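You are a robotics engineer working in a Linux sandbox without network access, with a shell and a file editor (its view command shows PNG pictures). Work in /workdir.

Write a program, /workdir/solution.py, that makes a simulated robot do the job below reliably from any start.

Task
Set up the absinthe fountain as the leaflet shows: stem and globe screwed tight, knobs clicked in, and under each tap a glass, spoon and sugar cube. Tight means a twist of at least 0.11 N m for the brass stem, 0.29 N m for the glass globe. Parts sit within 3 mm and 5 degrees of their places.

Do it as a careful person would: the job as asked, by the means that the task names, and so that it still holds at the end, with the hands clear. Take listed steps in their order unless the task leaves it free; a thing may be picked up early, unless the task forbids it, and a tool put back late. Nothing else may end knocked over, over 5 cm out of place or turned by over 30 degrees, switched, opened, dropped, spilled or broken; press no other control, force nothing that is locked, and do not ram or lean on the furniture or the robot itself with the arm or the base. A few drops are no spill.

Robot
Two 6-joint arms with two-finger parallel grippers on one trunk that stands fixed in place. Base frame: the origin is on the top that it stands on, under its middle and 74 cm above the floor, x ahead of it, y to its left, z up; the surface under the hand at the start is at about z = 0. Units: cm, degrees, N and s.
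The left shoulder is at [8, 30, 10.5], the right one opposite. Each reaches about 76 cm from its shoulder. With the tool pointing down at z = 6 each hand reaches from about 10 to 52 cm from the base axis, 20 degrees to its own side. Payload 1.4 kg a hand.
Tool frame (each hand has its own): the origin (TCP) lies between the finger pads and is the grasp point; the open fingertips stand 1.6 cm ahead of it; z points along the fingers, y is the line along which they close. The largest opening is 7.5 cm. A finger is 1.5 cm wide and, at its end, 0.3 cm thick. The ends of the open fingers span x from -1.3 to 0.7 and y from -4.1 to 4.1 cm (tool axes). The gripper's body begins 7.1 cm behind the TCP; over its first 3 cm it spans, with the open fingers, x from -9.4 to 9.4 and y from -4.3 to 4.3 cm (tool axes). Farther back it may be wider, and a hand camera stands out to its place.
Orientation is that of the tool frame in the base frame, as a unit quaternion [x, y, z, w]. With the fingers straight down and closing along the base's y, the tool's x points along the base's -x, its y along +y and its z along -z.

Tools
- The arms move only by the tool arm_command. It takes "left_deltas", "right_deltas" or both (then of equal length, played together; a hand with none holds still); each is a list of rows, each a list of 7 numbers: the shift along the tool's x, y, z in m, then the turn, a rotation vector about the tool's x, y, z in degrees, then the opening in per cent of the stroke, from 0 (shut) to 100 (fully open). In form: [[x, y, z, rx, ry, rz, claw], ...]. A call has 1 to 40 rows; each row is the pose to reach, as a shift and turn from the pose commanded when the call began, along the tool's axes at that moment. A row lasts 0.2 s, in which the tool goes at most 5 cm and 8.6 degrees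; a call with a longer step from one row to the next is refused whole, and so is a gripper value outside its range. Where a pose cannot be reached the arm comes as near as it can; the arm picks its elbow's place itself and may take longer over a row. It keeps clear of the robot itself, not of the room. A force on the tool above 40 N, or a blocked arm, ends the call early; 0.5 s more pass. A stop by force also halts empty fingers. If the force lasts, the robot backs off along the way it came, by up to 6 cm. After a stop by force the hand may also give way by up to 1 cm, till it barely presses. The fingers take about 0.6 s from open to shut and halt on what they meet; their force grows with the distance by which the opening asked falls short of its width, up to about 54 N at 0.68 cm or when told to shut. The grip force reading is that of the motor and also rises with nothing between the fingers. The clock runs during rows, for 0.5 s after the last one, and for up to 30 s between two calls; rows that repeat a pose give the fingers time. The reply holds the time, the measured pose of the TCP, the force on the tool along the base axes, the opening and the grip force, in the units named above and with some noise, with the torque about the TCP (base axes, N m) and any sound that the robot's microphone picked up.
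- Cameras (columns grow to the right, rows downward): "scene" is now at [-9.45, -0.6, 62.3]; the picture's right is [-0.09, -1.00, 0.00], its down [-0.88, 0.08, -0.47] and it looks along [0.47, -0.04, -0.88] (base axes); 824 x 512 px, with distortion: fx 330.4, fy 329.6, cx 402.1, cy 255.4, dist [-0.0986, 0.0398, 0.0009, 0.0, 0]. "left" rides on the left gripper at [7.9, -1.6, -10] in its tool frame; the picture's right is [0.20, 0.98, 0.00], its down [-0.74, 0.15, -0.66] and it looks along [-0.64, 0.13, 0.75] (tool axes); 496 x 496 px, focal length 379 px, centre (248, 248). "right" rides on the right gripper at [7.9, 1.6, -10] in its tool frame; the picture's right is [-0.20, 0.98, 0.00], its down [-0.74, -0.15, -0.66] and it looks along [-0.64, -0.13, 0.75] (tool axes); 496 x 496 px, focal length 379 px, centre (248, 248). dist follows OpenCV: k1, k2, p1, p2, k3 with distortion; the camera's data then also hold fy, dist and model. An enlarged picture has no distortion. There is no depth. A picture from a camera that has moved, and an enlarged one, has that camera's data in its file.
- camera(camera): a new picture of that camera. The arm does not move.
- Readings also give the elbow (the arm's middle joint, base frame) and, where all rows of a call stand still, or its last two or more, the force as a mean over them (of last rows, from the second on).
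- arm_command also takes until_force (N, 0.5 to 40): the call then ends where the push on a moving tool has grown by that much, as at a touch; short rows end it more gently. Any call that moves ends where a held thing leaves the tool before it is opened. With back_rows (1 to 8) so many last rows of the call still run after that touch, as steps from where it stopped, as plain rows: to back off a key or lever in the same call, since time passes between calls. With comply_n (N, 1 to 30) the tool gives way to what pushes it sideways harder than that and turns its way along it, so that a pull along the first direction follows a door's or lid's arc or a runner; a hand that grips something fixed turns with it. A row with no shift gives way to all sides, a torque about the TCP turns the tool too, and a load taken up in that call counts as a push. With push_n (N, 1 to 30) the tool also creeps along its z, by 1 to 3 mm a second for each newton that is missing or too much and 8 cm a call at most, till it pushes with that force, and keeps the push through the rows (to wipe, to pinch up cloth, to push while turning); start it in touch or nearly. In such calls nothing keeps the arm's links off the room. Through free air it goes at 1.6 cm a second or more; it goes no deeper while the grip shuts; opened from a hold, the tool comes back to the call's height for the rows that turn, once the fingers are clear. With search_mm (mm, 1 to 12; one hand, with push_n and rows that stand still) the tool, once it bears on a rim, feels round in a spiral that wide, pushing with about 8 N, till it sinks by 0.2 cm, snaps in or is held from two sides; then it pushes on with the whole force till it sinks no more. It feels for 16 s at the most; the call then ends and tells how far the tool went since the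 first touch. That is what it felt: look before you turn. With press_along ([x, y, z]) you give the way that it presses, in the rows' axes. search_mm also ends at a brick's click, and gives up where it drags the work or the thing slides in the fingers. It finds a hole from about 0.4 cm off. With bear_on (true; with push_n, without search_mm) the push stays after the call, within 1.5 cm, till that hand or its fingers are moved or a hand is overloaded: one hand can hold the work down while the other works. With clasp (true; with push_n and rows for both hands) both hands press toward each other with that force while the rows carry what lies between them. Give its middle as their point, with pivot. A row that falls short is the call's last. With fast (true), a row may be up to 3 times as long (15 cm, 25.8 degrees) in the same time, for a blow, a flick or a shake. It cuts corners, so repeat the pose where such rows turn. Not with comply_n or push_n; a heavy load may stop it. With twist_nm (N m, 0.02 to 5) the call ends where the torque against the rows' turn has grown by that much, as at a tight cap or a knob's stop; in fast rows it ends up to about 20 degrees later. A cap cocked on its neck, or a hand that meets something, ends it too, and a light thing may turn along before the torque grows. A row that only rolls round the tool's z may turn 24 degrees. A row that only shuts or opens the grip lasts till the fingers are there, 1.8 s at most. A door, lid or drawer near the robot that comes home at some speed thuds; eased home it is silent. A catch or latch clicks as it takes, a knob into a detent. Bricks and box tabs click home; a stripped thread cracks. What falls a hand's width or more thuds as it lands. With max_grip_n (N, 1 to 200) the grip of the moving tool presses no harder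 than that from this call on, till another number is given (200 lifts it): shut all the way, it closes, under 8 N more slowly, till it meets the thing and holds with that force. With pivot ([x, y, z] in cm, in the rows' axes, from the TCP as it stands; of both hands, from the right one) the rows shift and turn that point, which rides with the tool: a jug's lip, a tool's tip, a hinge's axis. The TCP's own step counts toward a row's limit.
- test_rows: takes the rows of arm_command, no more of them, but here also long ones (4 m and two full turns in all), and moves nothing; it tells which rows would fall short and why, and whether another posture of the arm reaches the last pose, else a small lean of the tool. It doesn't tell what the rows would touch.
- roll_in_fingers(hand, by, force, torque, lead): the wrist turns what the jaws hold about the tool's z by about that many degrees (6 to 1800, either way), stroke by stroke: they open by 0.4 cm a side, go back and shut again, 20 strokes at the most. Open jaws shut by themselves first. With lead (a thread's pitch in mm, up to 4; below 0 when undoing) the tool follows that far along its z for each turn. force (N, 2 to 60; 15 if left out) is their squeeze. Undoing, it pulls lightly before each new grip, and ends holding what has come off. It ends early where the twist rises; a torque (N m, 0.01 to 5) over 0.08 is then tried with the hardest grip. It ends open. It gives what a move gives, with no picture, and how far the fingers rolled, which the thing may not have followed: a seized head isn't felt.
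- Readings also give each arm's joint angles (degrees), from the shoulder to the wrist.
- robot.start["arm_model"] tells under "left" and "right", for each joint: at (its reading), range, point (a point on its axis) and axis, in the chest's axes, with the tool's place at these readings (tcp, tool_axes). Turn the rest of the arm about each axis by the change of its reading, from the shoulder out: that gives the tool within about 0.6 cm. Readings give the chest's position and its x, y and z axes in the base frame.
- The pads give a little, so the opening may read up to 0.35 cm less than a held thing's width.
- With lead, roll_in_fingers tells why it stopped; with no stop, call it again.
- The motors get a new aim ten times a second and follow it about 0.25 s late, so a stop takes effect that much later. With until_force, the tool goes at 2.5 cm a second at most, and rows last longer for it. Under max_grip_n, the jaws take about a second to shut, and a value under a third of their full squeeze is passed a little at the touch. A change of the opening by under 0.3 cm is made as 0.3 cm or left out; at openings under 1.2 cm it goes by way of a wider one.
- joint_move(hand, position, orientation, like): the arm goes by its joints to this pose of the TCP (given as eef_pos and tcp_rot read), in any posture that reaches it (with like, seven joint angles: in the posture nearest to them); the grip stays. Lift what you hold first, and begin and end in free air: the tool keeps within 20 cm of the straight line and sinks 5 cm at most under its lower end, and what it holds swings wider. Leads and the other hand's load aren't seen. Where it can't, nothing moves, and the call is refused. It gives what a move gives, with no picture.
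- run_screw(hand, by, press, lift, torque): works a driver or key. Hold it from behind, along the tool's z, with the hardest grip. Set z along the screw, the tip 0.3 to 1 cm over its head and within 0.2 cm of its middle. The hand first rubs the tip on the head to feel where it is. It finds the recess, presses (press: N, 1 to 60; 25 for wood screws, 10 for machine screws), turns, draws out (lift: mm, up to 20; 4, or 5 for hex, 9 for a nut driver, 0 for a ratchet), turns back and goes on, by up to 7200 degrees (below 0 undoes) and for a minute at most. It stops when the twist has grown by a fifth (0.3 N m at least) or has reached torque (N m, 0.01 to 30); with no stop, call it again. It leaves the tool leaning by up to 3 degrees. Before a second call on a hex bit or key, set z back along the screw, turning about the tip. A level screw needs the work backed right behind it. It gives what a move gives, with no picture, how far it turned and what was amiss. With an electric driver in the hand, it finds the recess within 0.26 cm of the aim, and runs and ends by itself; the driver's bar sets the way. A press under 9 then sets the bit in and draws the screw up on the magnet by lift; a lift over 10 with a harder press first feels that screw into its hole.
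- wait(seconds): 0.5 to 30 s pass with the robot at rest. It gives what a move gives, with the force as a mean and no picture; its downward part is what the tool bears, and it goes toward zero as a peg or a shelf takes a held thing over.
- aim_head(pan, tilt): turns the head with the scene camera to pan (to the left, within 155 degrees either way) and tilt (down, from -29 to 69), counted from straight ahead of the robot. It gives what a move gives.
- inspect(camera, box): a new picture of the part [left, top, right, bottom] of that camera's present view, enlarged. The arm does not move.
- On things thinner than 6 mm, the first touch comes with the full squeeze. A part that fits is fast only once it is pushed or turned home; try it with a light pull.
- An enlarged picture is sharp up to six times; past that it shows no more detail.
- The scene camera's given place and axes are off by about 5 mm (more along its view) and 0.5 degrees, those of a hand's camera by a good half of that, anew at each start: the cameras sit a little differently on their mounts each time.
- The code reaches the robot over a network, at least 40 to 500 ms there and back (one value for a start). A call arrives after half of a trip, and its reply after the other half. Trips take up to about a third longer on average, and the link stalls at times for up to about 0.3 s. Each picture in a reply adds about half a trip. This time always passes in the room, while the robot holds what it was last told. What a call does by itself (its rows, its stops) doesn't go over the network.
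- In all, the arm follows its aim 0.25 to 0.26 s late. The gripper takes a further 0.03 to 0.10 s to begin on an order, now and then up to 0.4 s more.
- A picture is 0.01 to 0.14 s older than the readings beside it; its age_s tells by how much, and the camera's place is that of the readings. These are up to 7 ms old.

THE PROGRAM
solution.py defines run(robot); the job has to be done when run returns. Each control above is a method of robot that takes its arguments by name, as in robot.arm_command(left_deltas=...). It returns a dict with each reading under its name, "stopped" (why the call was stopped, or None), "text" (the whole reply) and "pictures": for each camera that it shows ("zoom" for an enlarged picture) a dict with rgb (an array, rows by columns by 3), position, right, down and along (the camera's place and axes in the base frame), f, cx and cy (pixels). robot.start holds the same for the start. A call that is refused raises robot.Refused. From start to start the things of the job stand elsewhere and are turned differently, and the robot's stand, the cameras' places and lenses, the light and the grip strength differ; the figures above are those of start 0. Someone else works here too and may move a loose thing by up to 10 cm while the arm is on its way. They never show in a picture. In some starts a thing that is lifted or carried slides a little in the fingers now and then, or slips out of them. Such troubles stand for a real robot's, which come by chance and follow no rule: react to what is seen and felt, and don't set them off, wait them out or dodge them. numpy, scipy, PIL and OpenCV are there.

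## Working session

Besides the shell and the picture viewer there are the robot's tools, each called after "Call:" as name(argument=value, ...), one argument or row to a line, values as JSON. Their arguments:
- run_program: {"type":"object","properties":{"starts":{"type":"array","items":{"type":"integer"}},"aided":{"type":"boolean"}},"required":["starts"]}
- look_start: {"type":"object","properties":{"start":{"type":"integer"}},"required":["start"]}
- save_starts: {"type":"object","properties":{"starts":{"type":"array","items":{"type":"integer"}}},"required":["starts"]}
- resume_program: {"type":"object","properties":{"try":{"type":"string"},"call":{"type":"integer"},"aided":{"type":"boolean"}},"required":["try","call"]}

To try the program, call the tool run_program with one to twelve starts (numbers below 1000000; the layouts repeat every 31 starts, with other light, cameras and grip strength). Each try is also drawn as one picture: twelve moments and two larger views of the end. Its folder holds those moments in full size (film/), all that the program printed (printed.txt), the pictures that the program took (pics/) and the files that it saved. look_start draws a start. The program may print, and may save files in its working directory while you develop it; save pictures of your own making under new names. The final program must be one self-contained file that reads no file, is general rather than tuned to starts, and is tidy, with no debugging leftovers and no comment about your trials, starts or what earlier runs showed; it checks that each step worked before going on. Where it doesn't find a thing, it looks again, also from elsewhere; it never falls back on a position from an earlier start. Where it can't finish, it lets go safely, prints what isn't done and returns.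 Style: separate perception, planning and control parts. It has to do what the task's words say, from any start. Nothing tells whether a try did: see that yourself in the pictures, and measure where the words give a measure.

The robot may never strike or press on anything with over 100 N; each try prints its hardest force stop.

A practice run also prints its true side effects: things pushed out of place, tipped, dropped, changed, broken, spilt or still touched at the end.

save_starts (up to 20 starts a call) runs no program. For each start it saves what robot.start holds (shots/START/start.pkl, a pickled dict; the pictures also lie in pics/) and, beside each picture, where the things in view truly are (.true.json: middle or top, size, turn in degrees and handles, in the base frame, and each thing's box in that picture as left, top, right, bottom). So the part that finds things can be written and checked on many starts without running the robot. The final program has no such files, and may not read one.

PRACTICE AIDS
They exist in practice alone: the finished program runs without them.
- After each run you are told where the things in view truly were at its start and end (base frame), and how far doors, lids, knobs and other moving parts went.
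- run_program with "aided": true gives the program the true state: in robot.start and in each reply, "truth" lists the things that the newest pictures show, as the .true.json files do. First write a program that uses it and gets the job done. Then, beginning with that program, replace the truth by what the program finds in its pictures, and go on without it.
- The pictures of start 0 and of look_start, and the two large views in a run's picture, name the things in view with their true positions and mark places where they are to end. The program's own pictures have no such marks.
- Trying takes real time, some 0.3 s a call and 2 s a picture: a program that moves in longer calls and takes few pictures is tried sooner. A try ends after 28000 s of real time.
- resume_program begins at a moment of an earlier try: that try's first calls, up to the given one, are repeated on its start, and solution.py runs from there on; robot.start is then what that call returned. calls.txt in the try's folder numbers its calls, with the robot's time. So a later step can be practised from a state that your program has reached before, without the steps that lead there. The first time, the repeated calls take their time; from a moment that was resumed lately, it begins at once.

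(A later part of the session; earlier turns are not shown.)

Call:
run_program(
  starts=[140,141,142,143,144,145,146,148,149,150],
)

```text
start 140: the program ran to its end; ended at 1581 s after 792 calls; force stops 0; side effects: none; picture: runs/071_start140/film.png
truly, at the start (base frame, cm): marble base middle [24.5, -9.2, 2.6], turned -21.0 degrees; brass lid middle [41.7, 12.9, 1.9], turned 82.0 degrees; absinthe glass middle [31.0, 8.1, 5.0], turned -74.0 degrees; slotted spoon middle [42.4, -28.7, 1.7], turned -12.0 degrees; sugar cube middle [47.1, -9.5, 1.2], turned -88.0 degrees; absinthe glass middle [7.6, 8.3, 5.0], turned 159.0 degrees; slotted spoon middle [48.1, -30.0, 1.7], turned -12.0 degrees; sugar cube middle [47.7, -13.9, 1.2], turned -78.0 degrees; brass stem middle [23.2, -30.2, 1.5], turned -60.0 degrees; green tap knob middle [50.4, -41.8, 0.9], turned 19.0 degrees; glass globe middle [54.2, 12.8, 5.6], turned -110.0 degrees; spoon rest middle [45.5, -28.0, 0.8], turned -102.0 degrees; cocktail pick middle [41.5, 41.0, 6.9], turned 90.0 degrees; cocktail pick middle [37.5, 41.0, 6.9], turned 90.0 degrees; cocktail pick middle [33.5, 41.0, 6.9], turned 90.0 degrees; small wooden block middle [40.5, -41.5, 1.0], turned 0.0 degrees
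truly, at the end (base frame, cm): marble base middle [24.5, -9.3, 2.6], turned -21.0 degrees; brass crossarm middle [24.5, -9.3, 17.7], turned -22.0 degrees; brass lid middle [24.4, -9.3, 31.5], turned 49.0 degrees; absinthe glass middle [33.7, -12.9, 7.1], turned -59.0 degrees; slotted spoon middle [16.1, -3.5, 12.3], turned 159.0 degrees; absinthe glass middle [15.3, -5.7, 7.1], turned -161.0 degrees; slotted spoon middle [34.4, -10.5, 12.3], turned 159.0 degrees; sugar cube middle [15.3, -5.6, 13.2], turned -111.0 degrees; brass stem middle [24.5, -9.3, 12.2], turned -102.0 degrees; green tap knob middle [31.4, -12.0, 19.0], turned -107.0 degrees; green tap knob middle [17.5, -6.5, 19.0], turned -61.0 degrees; glass globe middle [24.5, -9.3, 24.8], turned -170.0 degrees
stem@160 glass@225 [254] examine glass
[260]   -> True [0.09 0.07] None
glass@260 spoon@308 spoon@342 cube@374 cube@422 [462] examine glass
[468]   -> True [0.13 0.23] None
[468] examine spoon
[474]   -> True [0.12 0.32] None
crossarm@474 knob@540 knob@590 [712] examine glass
[719]   -> True [0.14 0.15] None
[719] examine spoon
[726]   -> True [0.12 0.16] None
[726] examine globe
[732]   -> True [0.11 0.25] None
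globe@732 [756] examine glass
[763]   -> True [0.13 0.13] None
[763] examine spoon
[770]   -> True [0.1  0.14] None
lid@770 [772] examine glass
[778]   -> True [0.13 0.17] None
[778] examine spoon
[785]   -> True [0.11 0.15] None
[785] examine globe
[791]   -> True [0.17 0.45] None
The fountain is set up.

END calls 792 real 1596s cpu 264s sim 1580.6

start 141: the program ran to its end; ended at 1683 s after 913 calls; force stops 0; side effects: none; picture: runs/071_start141/film.png
truly, at the start (base frame, cm): marble base middle [33.0, -30.7, 2.6], turned -91.0 degrees; brass crossarm middle [17.1, -58.2, 1.5], turned 3.0 degrees; brass lid middle [35.7, 2.0, 1.9], turned -173.0 degrees; absinthe glass middle [19.7, -39.0, 5.0], turned -89.0 degrees; slotted spoon middle [43.5, -37.9, 1.7], turned -3.0 degrees; sugar cube middle [47.8, -20.4, 1.2], turned -98.0 degrees; absinthe glass middle [12.6, -18.3, 5.0], turned 86.0 degrees; slotted spoon middle [49.3, -38.2, 1.7], turned -3.0 degrees; sugar cube middle [47.6, -24.8, 1.2], turned -88.0 degrees; brass stem middle [53.6, -60.9, 1.5], turned -177.0 degrees; green tap knob middle [26.7, -49.2, 0.9], turned -59.0 degrees; green tap knob middle [51.4, -49.4, 0.9], turned -51.0 degrees; glass globe middle [24.4, -6.8, 5.6], turned -165.0 degrees; cocktail pick middle [41.5, 31.0, 6.9], turned 90.0 degrees; cocktail pick middle [37.5, 31.0, 6.9], turned 90.0 degrees; cocktail pick middle [33.5, 31.0, 6.9], turned 90.0 degrees
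truly, at the end (base frame, cm): marble base middle [33.0, -30.7, 2.6], turned -91.0 degrees; brass crossarm middle [32.9, -30.7, 17.7], turned 88.0 degrees; brass lid middle [33.0, -30.7, 31.5], turned 139.0 degrees; absinthe glass middle [32.8, -40.5, 7.1], turned -107.0 degrees; slotted spoon middle [30.5, -40.5, 12.3], turned -91.0 degrees; sugar cube middle [33.1, -20.8, 13.2], turned 179.0 degrees; absinthe glass middle [33.1, -21.0, 7.1], turned 107.0 degrees; slotted spoon middle [30.5, -20.9, 12.3], turned -91.0 degrees; sugar cube middle [32.8, -40.5, 13.2], turned 179.0 degrees; brass stem middle [33.0, -30.7, 12.2], turned 142.0 degrees; green tap knob middle [33.2, -23.2, 19.0], turned -129.0 degrees; green tap knob middle [32.7, -38.2, 19.0], turned -168.0 degrees; glass globe middle [33.0, -30.7, 24.8], turned 113.0 degrees
stem@208 glass@241 glass@280 spoon@317 Setback: the spoon could not be lined up
[382]   ^ at fill>insert>line_up
spoon@402 cube@434 cube@462 crossarm@498 knob@609 [702] examine crossarm
[719]   -> False [0.06 1.83] None
knob@719 crossarm@747 globe@875 lid@911 The fountain is set up.

END calls 913 real 2014s cpu 345s sim None

start 142: the program ran to its end; ended at 1704 s after 798 calls; force stops 0; side effects: none; picture: runs/071_start142/film.png
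truly, at the start (base frame, cm): marble base middle [26.7, -1.3, 2.6], turned -88.0 degrees; brass crossarm middle [34.1, -47.7, 1.5], turned 81.0 degrees; brass lid middle [34.8, 22.3, 1.9], turned 22.0 degrees; absinthe glass middle [13.5, 7.4, 5.0], turned -46.0 degrees; slotted spoon middle [39.5, -14.8, 1.7], turned -4.0 degrees; sugar cube middle [40.6, 6.5, 1.2], turned -102.0 degrees; absinthe glass middle [21.4, 22.5, 5.0], turned 85.0 degrees; slotted spoon middle [45.3, -15.2, 1.7], turned -4.0 degrees; sugar cube middle [40.0, 2.2, 1.2], turned -92.0 degrees; brass stem middle [12.6, -10.4, 1.5], turned 61.0 degrees; green tap knob middle [44.0, -31.8, 0.9], turned 52.0 degrees; green tap knob middle [14.8, -28.8, 0.9], turned -60.0 degrees; glass globe middle [45.2, 30.1, 5.6], turned -87.0 degrees; small wooden block middle [35.5, -26.5, 1.0], turned 0.0 degrees; spoon rest middle [42.5, -13.7, 0.8], turned -94.0 degrees; sugar dish middle [40.3, 4.4, 0.4], turned -97.0 degrees
truly, at the end (base frame, cm): marble base middle [26.7, -1.4, 2.6], turned -88.0 degrees; brass crossarm middle [26.6, -1.4, 17.7], turned -87.0 degrees; brass lid middle [26.7, -1.3, 31.5], turned -22.0 degrees; absinthe glass middle [27.0, -11.1, 7.1], turned -101.0 degrees; slotted spoon middle [24.6, -11.2, 12.3], turned -88.0 degrees; sugar cube middle [27.0, -11.2, 13.2], turned -178.0 degrees; absinthe glass middle [26.3, 8.4, 7.1], turned -11.0 degrees; slotted spoon middle [23.9, 8.4, 12.3], turned -88.0 degrees; sugar cube middle [26.3, 8.5, 13.2], turned -88.0 degrees; brass stem middle [26.7, -1.4, 12.2], turned -137.0 degrees; green tap knob middle [26.2, 6.1, 19.0], turned -113.0 degrees; green tap knob middle [27.1, -8.9, 19.0], turned -148.0 degrees; glass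 globe middle [26.7, -1.4, 24.8], turned -173.0 degrees
stem@207 glass@261 glass@295 spoon@333 [373] examine glass
[379]   -> True [0.05 0.33] None
[379] examine spoon
[385]   -> True [0.06 0.17] None
spoon@387 cube@416 cube@456 crossarm@499 knob@555 [619] examine crossarm
[626]   -> False [0.1  0.97] None
knob@626 crossarm@642 globe@764 lid@789 [791] examine stem
[797]   -> True [0.04 0.46] None
The fountain is set up.

END calls 798 real 1835s cpu 301s sim 1703.6

start 143: the program ran to its end; ended at 1701 s after 870 calls; force stops 0; side effects: none; picture: runs/071_start143/film.png
truly, at the start (base frame, cm): marble base middle [32.6, -16.2, 2.6], turned -96.0 degrees; brass crossarm middle [19.8, -46.0, 1.5], turned 12.0 degrees; brass lid middle [34.2, 22.6, 1.9], turned 47.0 degrees; absinthe glass middle [16.6, -10.0, 5.0], turned -134.0 degrees; slotted spoon middle [43.2, -30.9, 1.7], turned -2.0 degrees; sugar cube middle [47.1, -11.1, 1.2], turned -98.0 degrees; absinthe glass middle [15.4, 2.5, 5.0], turned -177.0 degrees; slotted spoon middle [49.0, -31.1, 1.7], turned -2.0 degrees; sugar cube middle [46.8, -15.5, 1.2], turned -88.0 degrees; brass stem middle [15.8, -24.5, 1.5], turned -74.0 degrees; green tap knob middle [22.9, -35.1, 0.9], turned 6.0 degrees; green tap knob middle [27.5, -35.9, 0.9], turned -117.0 degrees; glass globe middle [37.6, 7.1, 5.6], turned 12.0 degrees; spoon rest middle [46.1, -29.7, 0.8], turned -92.0 degrees; cocktail pick middle [41.5, 41.0, 6.9], turned 90.0 degrees; cocktail pick middle [37.5, 41.0, 6.9], turned 90.0 degrees
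truly, at the end (base frame, cm): marble base middle [32.5, -16.2, 2.6], turned -96.0 degrees; brass crossarm middle [32.5, -16.2, 17.7], turned 84.0 degrees; brass lid middle [32.6, -16.2, 31.5], turned 2.0 degrees; absinthe glass middle [33.5, -6.4, 7.1], turned -130.0 degrees; slotted spoon middle [34.1, -26.1, 12.3], turned 84.0 degrees; sugar cube middle [31.8, -26.0, 13.2], turned 175.0 degrees; absinthe glass middle [31.7, -25.9, 7.1], turned 119.0 degrees; slotted spoon middle [36.0, -6.5, 12.3], turned 84.0 degrees; sugar cube middle [33.5, -6.4, 13.2], turned 175.0 degrees; brass stem middle [32.5, -16.2, 12.2], turned -171.0 degrees; green tap knob middle [31.8, -23.6, 19.0], turned -124.0 degrees; green tap knob middle [33.3, -8.7, 19.0], turned -125.0 degrees; glass globe middle [32.5, -16.2, 24.8], turned -42.0 degrees
Setback: the left arm has no clear way
[116]   ^ at fill>screw>bring_out>calibrate>travel
[118] examine stem
[125]   -> False [0.36 0.05] None
stem@213 [261] examine glass
[268]   -> False [0.21 0.16] None
Setback: the glass is not quite in its place
[268]   ^ at fill
[299] examine glass
[305]   -> False [0.22 0.26] None
[307] examine glass
[313]   -> False [0.22 0.32] None
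glass@313 glass@341 spoon@369 spoon@409 cube@458 [501] examine cube
[508]   -> True [0.19 1.62] None
[509] examine glass
[516]   -> True [0.11 0.34] None
[516] examine spoon
[523]   -> True [0.1  0.46] None
cube@523 crossarm@558 knob@620 knob@710 globe@833 lid@868 The fountain is set up.

END calls 870 real 1932s cpu 327s sim None

start 144: the program ran to its end; ended at 1850 s after 825 calls; force stops 0; side effects: none; picture: runs/071_start144/film.png
truly, at the start (base frame, cm): marble base middle [27.2, 3.2, 2.6], turned 89.0 degrees; brass crossarm middle [25.0, -34.8, 1.5], turned 85.0 degrees; brass lid middle [29.1, 29.1, 1.9], turned -178.0 degrees; absinthe glass middle [13.4, 16.2, 5.0], turned 134.0 degrees; slotted spoon middle [43.1, -8.5, 1.7], turned -20.0 degrees; sugar cube middle [48.7, 12.7, 1.2], turned -111.0 degrees; absinthe glass middle [40.7, 21.6, 5.0], turned 169.0 degrees; slotted spoon middle [48.5, -10.5, 1.7], turned -20.0 degrees; sugar cube middle [47.5, 8.5, 1.2], turned -101.0 degrees; brass stem middle [45.7, -34.3, 1.5], turned 120.0 degrees; green tap knob middle [43.6, 2.2, 0.9], turned 106.0 degrees; green tap knob middle [55.8, -22.7, 0.9], turned -55.0 degrees; glass globe middle [48.6, 34.7, 5.6], turned -120.0 degrees; small wooden block middle [40.5, -21.5, 1.0], turned 0.0 degrees; sugar dish middle [48.1, 10.6, 0.4], turned -106.0 degrees; spoon rest middle [46.2, -8.2, 0.8], turned -110.0 degrees
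truly, at the end (base frame, cm): marble base middle [27.2, 3.2, 2.6], turned 89.0 degrees; brass crossarm middle [27.2, 3.2, 17.7], turned -91.0 degrees; brass lid middle [27.2, 3.1, 31.5], turned -166.0 degrees; absinthe glass middle [27.1, -6.6, 7.1], turned 111.0 degrees; slotted spoon middle [24.8, 12.9, 12.3], turned -91.0 degrees; sugar cube middle [27.1, -6.7, 13.2], turned 180.0 degrees; absinthe glass middle [27.3, 12.9, 7.1], turned 107.0 degrees; slotted spoon middle [24.5, -6.5, 12.3], turned -90.0 degrees; sugar cube middle [27.2, 12.8, 13.2], turned -90.0 degrees; brass stem middle [27.2, 3.2, 12.2], turned -121.0 degrees; green tap knob middle [27.1, -4.3, 19.0], turned 132.0 degrees; green tap knob middle [27.3, 10.7, 19.0], turned -104.0 degrees; glass globe middle [27.2, 3.2, 24.8], turned 152.0 degrees
stem@170 glass@209 glass@259 spoon@327 spoon@360 cube@400 cube@434 crossarm@470 knob@591 knob@680 globe@791 lid@823 The fountain is set up.

END calls 825 real 1983s cpu 343s sim None

start 145: the program ran to its end; ended at 1802 s after 868 calls; force stops 0; side effects: none; picture: runs/071_start145/film.png
truly, at the start (base frame, cm): marble base middle [27.8, -17.8, 2.6], turned -118.0 degrees; brass crossarm middle [38.0, -56.1, 1.5], turned -4.0 degrees; brass lid middle [39.4, 12.8, 1.9], turned 160.0 degrees; absinthe glass middle [22.2, 4.5, 5.0], turned 163.0 degrees; slotted spoon middle [43.1, -28.4, 1.7], turned 0.0 degrees; sugar cube middle [45.4, -12.0, 1.2], turned -93.0 degrees; absinthe glass middle [12.2, 13.0, 5.0], turned 72.0 degrees; slotted spoon middle [48.9, -28.4, 1.7], turned 0.0 degrees; sugar cube middle [45.6, -16.4, 1.2], turned -83.0 degrees; brass stem middle [52.1, -45.0, 1.5], turned 89.0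 degrees; green tap knob middle [30.8, -36.4, 0.9], turned 48.0 degrees; green tap knob middle [23.0, -36.4, 0.9], turned 47.0 degrees; glass globe middle [51.2, 13.4, 5.6], turned 83.0 degrees; spoon rest middle [46.0, -27.1, 0.8], turned -90.0 degrees; cocktail pick middle [41.5, 41.0, 6.9], turned 90.0 degrees; cocktail pick middle [37.5, 41.0, 6.9], turned 90.0 degrees
truly, at the end (base frame, cm): marble base middle [27.8, -17.8, 2.6], turned -118.0 degrees; brass crossarm middle [27.8, -17.8, 17.7], turned 62.0 degrees; brass lid middle [27.8, -17.8, 31.5], turned 147.0 degrees; absinthe glass middle [32.3, -9.0, 7.1], turned 146.0 degrees; slotted spoon middle [25.4, -27.5, 12.3], turned 63.0 degrees; sugar cube middle [32.2, -9.2, 13.2], turned -118.0 degrees; absinthe glass middle [23.2, -26.3, 7.1], turned 24.0 degrees; slotted spoon middle [34.5, -10.2, 12.3], turned 62.0 degrees; sugar cube middle [23.5, -26.5, 13.2], turned 152.0 degrees; brass stem middle [27.8, -17.8, 12.2], turned -98.0 degrees; green tap knob middle [24.3, -24.4, 19.0], turned 118.0 degrees; green tap knob middle [31.3, -11.2, 19.0], turned -147.0 degrees; glass globe middle [27.8, -17.8, 24.8], turned 9.0 degrees
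stem@163 glass@208 glass@249 spoon@280 spoon@322 [352] examine cube
[359]   -> True [0.18 0.34] None
cube@360 Setback: the cube is not where it was
[365]   ^ at fill>insert>bring>take>reach
[365] look again ['cube']
[409] still missing []
[457] examine glass
[464]   -> True [0.12 0.29] None
[464] examine cube
[471]   -> True [0.18 0.64] None
cube@473 crossarm@513 knob@620 knob@693 globe@826 lid@859 [861] examine cube
[867]   -> True [0.23 1.42] None
The fountain is set up.

END calls 868 real 1983s cpu 335s sim 1802.3

start 146: the program ran to its end; ended at 1495 s after 785 calls; force stops 0; side effects: none; picture: runs/071_start146/film.png
truly, at the start (base frame, cm): marble base middle [32.1, -3.6, 2.6], turned -88.0 degrees; brass crossarm middle [23.7, -48.2, 1.5], turned 89.0 degrees; brass lid middle [30.1, 23.3, 1.9], turned -113.0 degrees; absinthe glass middle [20.4, -8.1, 5.0], turned -142.0 degrees; slotted spoon middle [43.6, -12.1, 1.7], turned -5.0 degrees; sugar cube middle [45.0, 9.2, 1.2], turned -88.0 degrees; absinthe glass middle [29.5, 39.6, 5.0], turned -130.0 degrees; slotted spoon middle [49.4, -12.6, 1.7], turned -5.0 degrees; sugar cube middle [45.6, 4.8, 1.2], turned -78.0 degrees; brass stem middle [14.9, 1.2, 1.5], turned -101.0 degrees; green tap knob middle [29.0, -24.4, 0.9], turned -14.0 degrees; green tap knob middle [10.4, -12.1, 0.9], turned -92.0 degrees; glass globe middle [17.9, 20.0, 5.6], turned 20.0 degrees; small wooden block middle [40.5, -26.5, 1.0], turned 0.0 degrees; spoon rest middle [46.6, -11.0, 0.8], turned -95.0 degrees; sugar dish middle [45.3, 7.0, 0.4], turned -83.0 degrees
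truly, at the end (base frame, cm): marble base middle [32.1, -3.6, 2.6], turned -88.0 degrees; brass crossarm middle [32.1, -3.6, 17.7], turned -89.0 degrees; brass lid middle [32.1, -3.7, 31.5], turned -116.0 degrees; absinthe glass middle [32.4, -13.4, 7.1], turned 180.0 degrees; slotted spoon middle [29.8, -13.4, 12.3], turned -88.0 degrees; sugar cube middle [31.8, 6.3, 13.2], turned -89.0 degrees; absinthe glass middle [31.8, 6.1, 7.1], turned 132.0 degrees; slotted spoon middle [29.5, 6.0, 12.3], turned -88.0 degrees; sugar cube middle [32.2, -13.4, 13.2], turned -89.0 degrees; brass stem middle [32.1, -3.6, 12.2], turned -68.0 degrees; green tap knob middle [31.9, 3.9, 19.0], turned -128.0 degrees; green tap knob middle [32.3, -11.1, 19.0], turned -99.0 degrees; glass globe middle [32.1, -3.6, 24.8], turned -37.0 degrees
stem@173 glass@208 glass@242 spoon@284 spoon@324 cube@368 cube@406 crossarm@447 knob@510 [570] examine crossarm
[576]   -> False [0.06 4.31] None
knob@576 [610] examine crossarm
[616]   -> True [0.04 0.51] None
crossarm@616 [746] examine cube
[752]   -> True [0.16 0.41] None
globe@752 lid@783 The fountain is set up.

END calls 785 real 1635s cpu 265s sim None

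start 148: the program ran to its end; ended at 2354 s after 1249 calls; force stops 0; side effects: none; picture: runs/071_start148/film.png
truly, at the start (base frame, cm): marble base middle [31.5, 22.0, 2.6], turned -90.0 degrees; brass crossarm middle [41.8, -20.8, 1.5], turned -17.0 degrees; brass lid middle [19.4, 30.4, 1.9], turned 107.0 degrees; absinthe glass middle [37.9, 63.9, 5.0], turned -94.0 degrees; slotted spoon middle [42.4, 15.2, 1.7], turned 5.0 degrees; sugar cube middle [42.6, 33.0, 1.2], turned -88.0 degrees; absinthe glass middle [15.6, 52.4, 5.0], turned -78.0 degrees; slotted spoon middle [48.2, 15.6, 1.7], turned 5.0 degrees; sugar cube middle [43.1, 28.6, 1.2], turned -78.0 degrees; brass stem middle [16.8, -3.8, 1.5], turned 154.0 degrees; green tap knob middle [55.0, -6.7, 0.9], turned 174.0 degrees; green tap knob middle [13.9, 15.5, 0.9], turned -122.0 degrees; glass globe middle [37.8, 44.6, 5.6], turned -14.0 degrees; sugar dish middle [42.9, 30.8, 0.4], turned -83.0 degrees; spoon rest middle [45.2, 16.7, 0.8], turned -85.0 degrees; fountain leaflet middle [63.5, 20.1, 13.3], turned -86.0 degrees
truly, at the end (base frame, cm): marble base middle [31.4, 21.9, 2.6], turned -90.0 degrees; brass crossarm middle [31.4, 21.9, 17.7], turned 91.0 degrees; brass lid middle [31.4, 21.9, 31.5], turned 117.0 degrees; absinthe glass middle [31.6, 12.1, 7.1], turned 158.0 degrees; slotted spoon middle [29.0, 12.2, 12.3], turned -90.0 degrees; sugar cube middle [31.3, 12.2, 13.2], turned 90.0 degrees; absinthe glass middle [31.3, 31.7, 7.1], turned -144.0 degrees; slotted spoon middle [28.9, 31.6, 12.3], turned -90.0 degrees; sugar cube middle [31.4, 31.5, 13.2], turned 0.0 degrees; brass stem middle [31.4, 21.9, 12.2], turned -112.0 degrees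; green tap knob middle [31.5, 14.4, 19.0], turned -88.0 degrees; green tap knob middle [31.3, 29.4, 19.0], turned 135.0 degrees; glass globe middle [31.4, 21.9, 24.8], turned -82.0 degrees
stem@168 glass@220 glass@246 spoon@277 spoon@319 Setback: the cube is not where it was
[324]   ^ at fill>insert>bring>take>reach
[324] look again ['cube']
[353] still missing []
cube@382 [410] examine cube
[416]   -> False [0.23 1.35] None
Setback: the cube is not quite in its place
[416]   ^ at fill
[440] examine spoon
[446]   -> False [0.48 2.86] None
[446] examine cube
[452]   -> False [0.24 0.25] None
Setback: the cube is not quite in its place
[452]   ^ at fill
[482] examine cube
[488]   -> False [0.32 1.81] None
[490] examine cube
[496]   -> False [0.33 2.08] None
spoon@496 [520] examine cube
[526]   -> True [0.16 1.32] None
cube@528 crossarm@572 knob@670 [724] examine crossarm
[731]   -> False [0.12 1.22] None
knob@731 crossarm@749 Setback: the right arm met something
[865]   ^ at fill>screw>tighten>ease>_rows>rows
[868] examine glass
[875]   -> True [0.18 0.34] None
[875] examine spoon
[881]   -> False [0.27 0.38] None
[881] examine crossarm
[888]   -> False [0.15 1.37] None
[888] examine globe
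[894]   -> False [0.2  0.42] None
[924] examine cube
[932]   -> False [0.3  0.35] None
[932] examine crossarm
[939]   -> False [0.1 1.1] None
[939] examine globe
[945]   -> False [0.15 0.5 ] None
[947] examine spoon
[953]   -> True [0.25 0.32] None
[953] examine cube
[959]   -> False [0.35 0.72] None
[959] examine crossarm
[966]   -> False [0.11 1.17] None
spoon@966 [1001] examine spoon
[1008]   -> True [0.24 0.24] None
[1008] examine crossarm
[1015]   -> False [0.09 1.14] None
[1015] examine globe
[1021]   -> False [0.14 0.55] None
[1023] examine spoon
[1029]   -> False [0.28 0.1 ] None
[1029] examine crossarm
[1036]   -> False [0.11 1.33] None
[1036] examine globe
[1042]   -> False [0.16 0.59] None
cube@1042 [1074] examine crossarm
[1080]   -> False [0.1  1.09] None
[1080] examine globe
[1086]   -> False [0.15 0.64] None
[1088] examine spoon
[1094]   -> True [0.17 0.12] None
[1094] examine crossarm
[1101]   -> False [0.12 1.3 ] None
spoon@1101 crossarm@1139 [1164] examine spoon
[1171]   -> True [0.15 0.23] None
[1171] examine cube
[1178]   -> True [0.19 0.42] None
[1178] examine globe
[1184]   -> True [0.12 0.17] None
globe@1184 lid@1240 [1242] examine globe
[1248]   -> True [0.21 0.58] None
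The fountain is set up.

END calls 1249 real 2487s cpu 544s sim 2353.8

start 149: the program ran to its end; ended at 1849 s after 894 calls; force stops 0; side effects: none; picture: runs/071_start149/film.png
truly, at the start (base frame, cm): marble base middle [22.8, 9.9, 2.6], turned -11.0 degrees; brass crossarm middle [23.7, -14.1, 1.5], turned -94.0 degrees; brass lid middle [46.4, 28.9, 1.9], turned 74.0 degrees; absinthe glass middle [31.3, 24.3, 5.0], turned 76.0 degrees; slotted spoon middle [34.6, -10.2, 1.7], turned 20.0 degrees; sugar cube middle [46.9, 14.3, 1.2], turned -100.0 degrees; absinthe glass middle [33.3, 43.8, 5.0], turned 85.0 degrees; slotted spoon middle [40.1, -8.3, 1.7], turned 20.0 degrees; sugar cube middle [46.5, 9.9, 1.2], turned -90.0 degrees; brass stem middle [33.9, -36.5, 1.5], turned -128.0 degrees; green tap knob middle [48.0, -1.3, 0.9], turned -89.0 degrees; green tap knob middle [17.1, -10.6, 0.9], turned 126.0 degrees; glass globe middle [20.2, 41.1, 5.6], turned -83.0 degrees; small wooden block middle [40.5, -21.5, 1.0], turned 0.0 degrees; sugar dish middle [46.7, 12.1, 0.4], turned -95.0 degrees; spoon rest middle [36.9, -8.0, 0.8], turned -70.0 degrees
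truly, at the end (base frame, cm): marble base middle [22.8, 9.9, 2.6], turned -11.0 degrees; brass crossarm middle [22.8, 9.9, 17.7], turned -11.0 degrees; brass lid middle [22.9, 9.9, 31.5], turned 23.0 degrees; absinthe glass middle [13.3, 11.7, 7.1], turned -25.0 degrees; slotted spoon middle [13.7, 14.2, 12.3], turned 169.0 degrees; absinthe glass middle [32.4, 8.1, 7.1], turned 61.0 degrees; slotted spoon middle [32.8, 10.5, 12.3], turned 169.0 degrees; sugar cube middle [13.2, 11.8, 13.2], turned -101.0 degrees; brass stem middle [22.8, 9.9, 12.2], turned -112.0 degrees; green tap knob middle [15.5, 11.4, 19.0], turned -105.0 degrees; glass globe middle [22.8, 9.9, 24.8], turned 105.0 degrees
stem@172 Setback: the glass is not seen in the hand
[203]   ^ at fill>insert>line_up>look_in_hand
Setback: the glass is not seen in the hand
Setback: the left hand did not get there
[217]   ^ at fill>insert>line_up>glide
Setback: the glass is not where it was
Setback: the glass is not where it was
[222]   ^ at fill>insert>line_up>look_in_hand
[225] look again ['glass']
[244] still missing []
glass@279 glass@314 spoon@357 spoon@387 cube@417 cube@458 Setback: the crossarm is not where it was
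[470]   ^ at fill>insert>bring>take>glide>follow>_rows>rows
[475] look again ['crossarm']
[486] still missing []
crossarm@545 knob@598 [700] examine crossarm
[706]   -> False [0.07 2.45] None
knob@706 crossarm@722 globe@858 lid@892 The fountain is set up.

END calls 894 real 2035s cpu 342s sim None

start 150: the program ran to its end; ended at 1657 s after 820 calls; force stops 0; side effects: none; picture: runs/071_start150/film.png
truly, at the start (base frame, cm): marble base middle [16.3, 1.3, 2.6], turned -105.0 degrees; brass crossarm middle [43.8, -49.2, 1.5], turned 37.0 degrees; brass lid middle [40.3, 27.0, 1.9], turned -112.0 degrees; absinthe glass middle [15.3, 23.1, 5.0], turned -24.0 degrees; slotted spoon middle [36.8, -19.2, 1.7], turned 5.0 degrees; sugar cube middle [42.0, -1.3, 1.2], turned -108.0 degrees; absinthe glass middle [27.4, 25.1, 5.0], turned 100.0 degrees; slotted spoon middle [42.6, -18.7, 1.7], turned 5.0 degrees; sugar cube middle [41.0, -5.6, 1.2], turned -98.0 degrees; brass stem middle [29.3, -35.5, 1.5], turned 80.0 degrees; green tap knob middle [18.9, -17.4, 0.9], turned -79.0 degrees; green tap knob middle [13.6, -22.5, 0.9], turned -167.0 degrees; glass globe middle [37.4, 12.9, 5.6], turned 107.0 degrees; small wooden block middle [40.5, -31.5, 1.0], turned 0.0 degrees; spoon rest middle [39.6, -17.6, 0.8], turned -85.0 degrees; pick block middle [33.5, 51.0, 1.3], turned 0.0 degrees
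truly, at the end (base frame, cm): marble base middle [16.3, 1.2, 2.6], turned -105.0 degrees; brass crossarm middle [16.3, 1.2, 17.7], turned -106.0 degrees; brass lid middle [16.2, 1.1, 31.5], turned 173.0 degrees; absinthe glass middle [13.7, -8.2, 7.1], turned -25.0 degrees; slotted spoon middle [21.2, 10.0, 12.3], turned 74.0 degrees; sugar cube middle [18.8, 10.6, 13.2], turned -106.0 degrees; absinthe glass middle [19.0, 10.7, 7.1], turned 2.0 degrees; slotted spoon middle [15.9, -8.9, 12.3], turned 74.0 degrees; sugar cube middle [13.6, -8.3, 13.2], turned -106.0 degrees; brass stem middle [16.3, 1.2, 12.2], turned -99.0 degrees; green tap knob middle [18.3, 8.4, 19.0], turned -62.0 degrees; green tap knob middle [14.2, -6.0, 19.0], turned 58.0 degrees; glass globe middle [16.3, 1.2, 24.8], turned 89.0 degrees
stem@238 glass@273 glass@307 spoon@337 spoon@377 cube@405 cube@436 crossarm@481 knob@540 [613] examine crossarm
[620]   -> False [0.05 3.78] None
knob@620 crossarm@647 globe@776 lid@811 [813] examine stem
[819]   -> True [0.04 0.12] None
The fountain is set up.

END calls 820 real 1821s cpu 292s sim 1657.0
```

```bash
cd /workdir; ls; ls runs | tail -15; cat chk.py; wc -l src/*; ls runs/071_start145 | head -30
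```

```text
build.py
chk.py
data
dev.py
exp
hist.sh
lg.sh
mont.py
pics
pn.py
py
resume.txt
resume_n.txt
runs
shots
show_truth.py
solution.py
src
start0
t.png
070_start129
070_start130
070_start133
070_start136
070_start139
071_start140
071_start141
071_start142
071_start143
071_start144
071_start145
071_start146
071_start148
071_start149
071_start150
"""chk.py: lines 'start bx by yaw  g x y  s x y  c x y ...' -> errors from the places"""
import sys,numpy as np
for line in sys.stdin:
    w=line.split()
    if not w: continue
    b=np.array(w[1:3],float); a=np.radians(float(w[3])); u=np.array([np.cos(a),np.sin(a)]); v=np.array([-u[1],u[0]]); out=[]
    for k,x,y in zip(w[4::3],w[5::3],w[6::3]):
        d=np.array([float(x),float(y)])-b; l=np.array([d@u,d@v]); t=np.array([{'k':7.5}.get(k,9.8),2.38*(k=='s')])*np.sign(l); e=l-t
        out.append(f'{k}{"+-"[int(l[0]<0)]} {np.hypot(*e):.2f}({e[0]:+.2f},{e[1]:+.2f})')
    print(w[0],*sorted(out))
    18 src/00_head.py
    99 src/10_geometry.py
   411 src/20_shapes.py
   409 src/30_vision.py
   175 src/35_search.py
   170 src/40_arm.py
   160 src/45_room.py
   325 src/47_grasps.py
   173 src/48_places.py
   214 src/50_rig.py
   185 src/52_scout.py
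   437 src/55_hands.py
   363 src/60_job.py
    87 src/kin0.py
  3226 total
calls.txt
ck
film
film.png
fits
log.txt
moves.pkl
pics
printed.txt
solution.py
```

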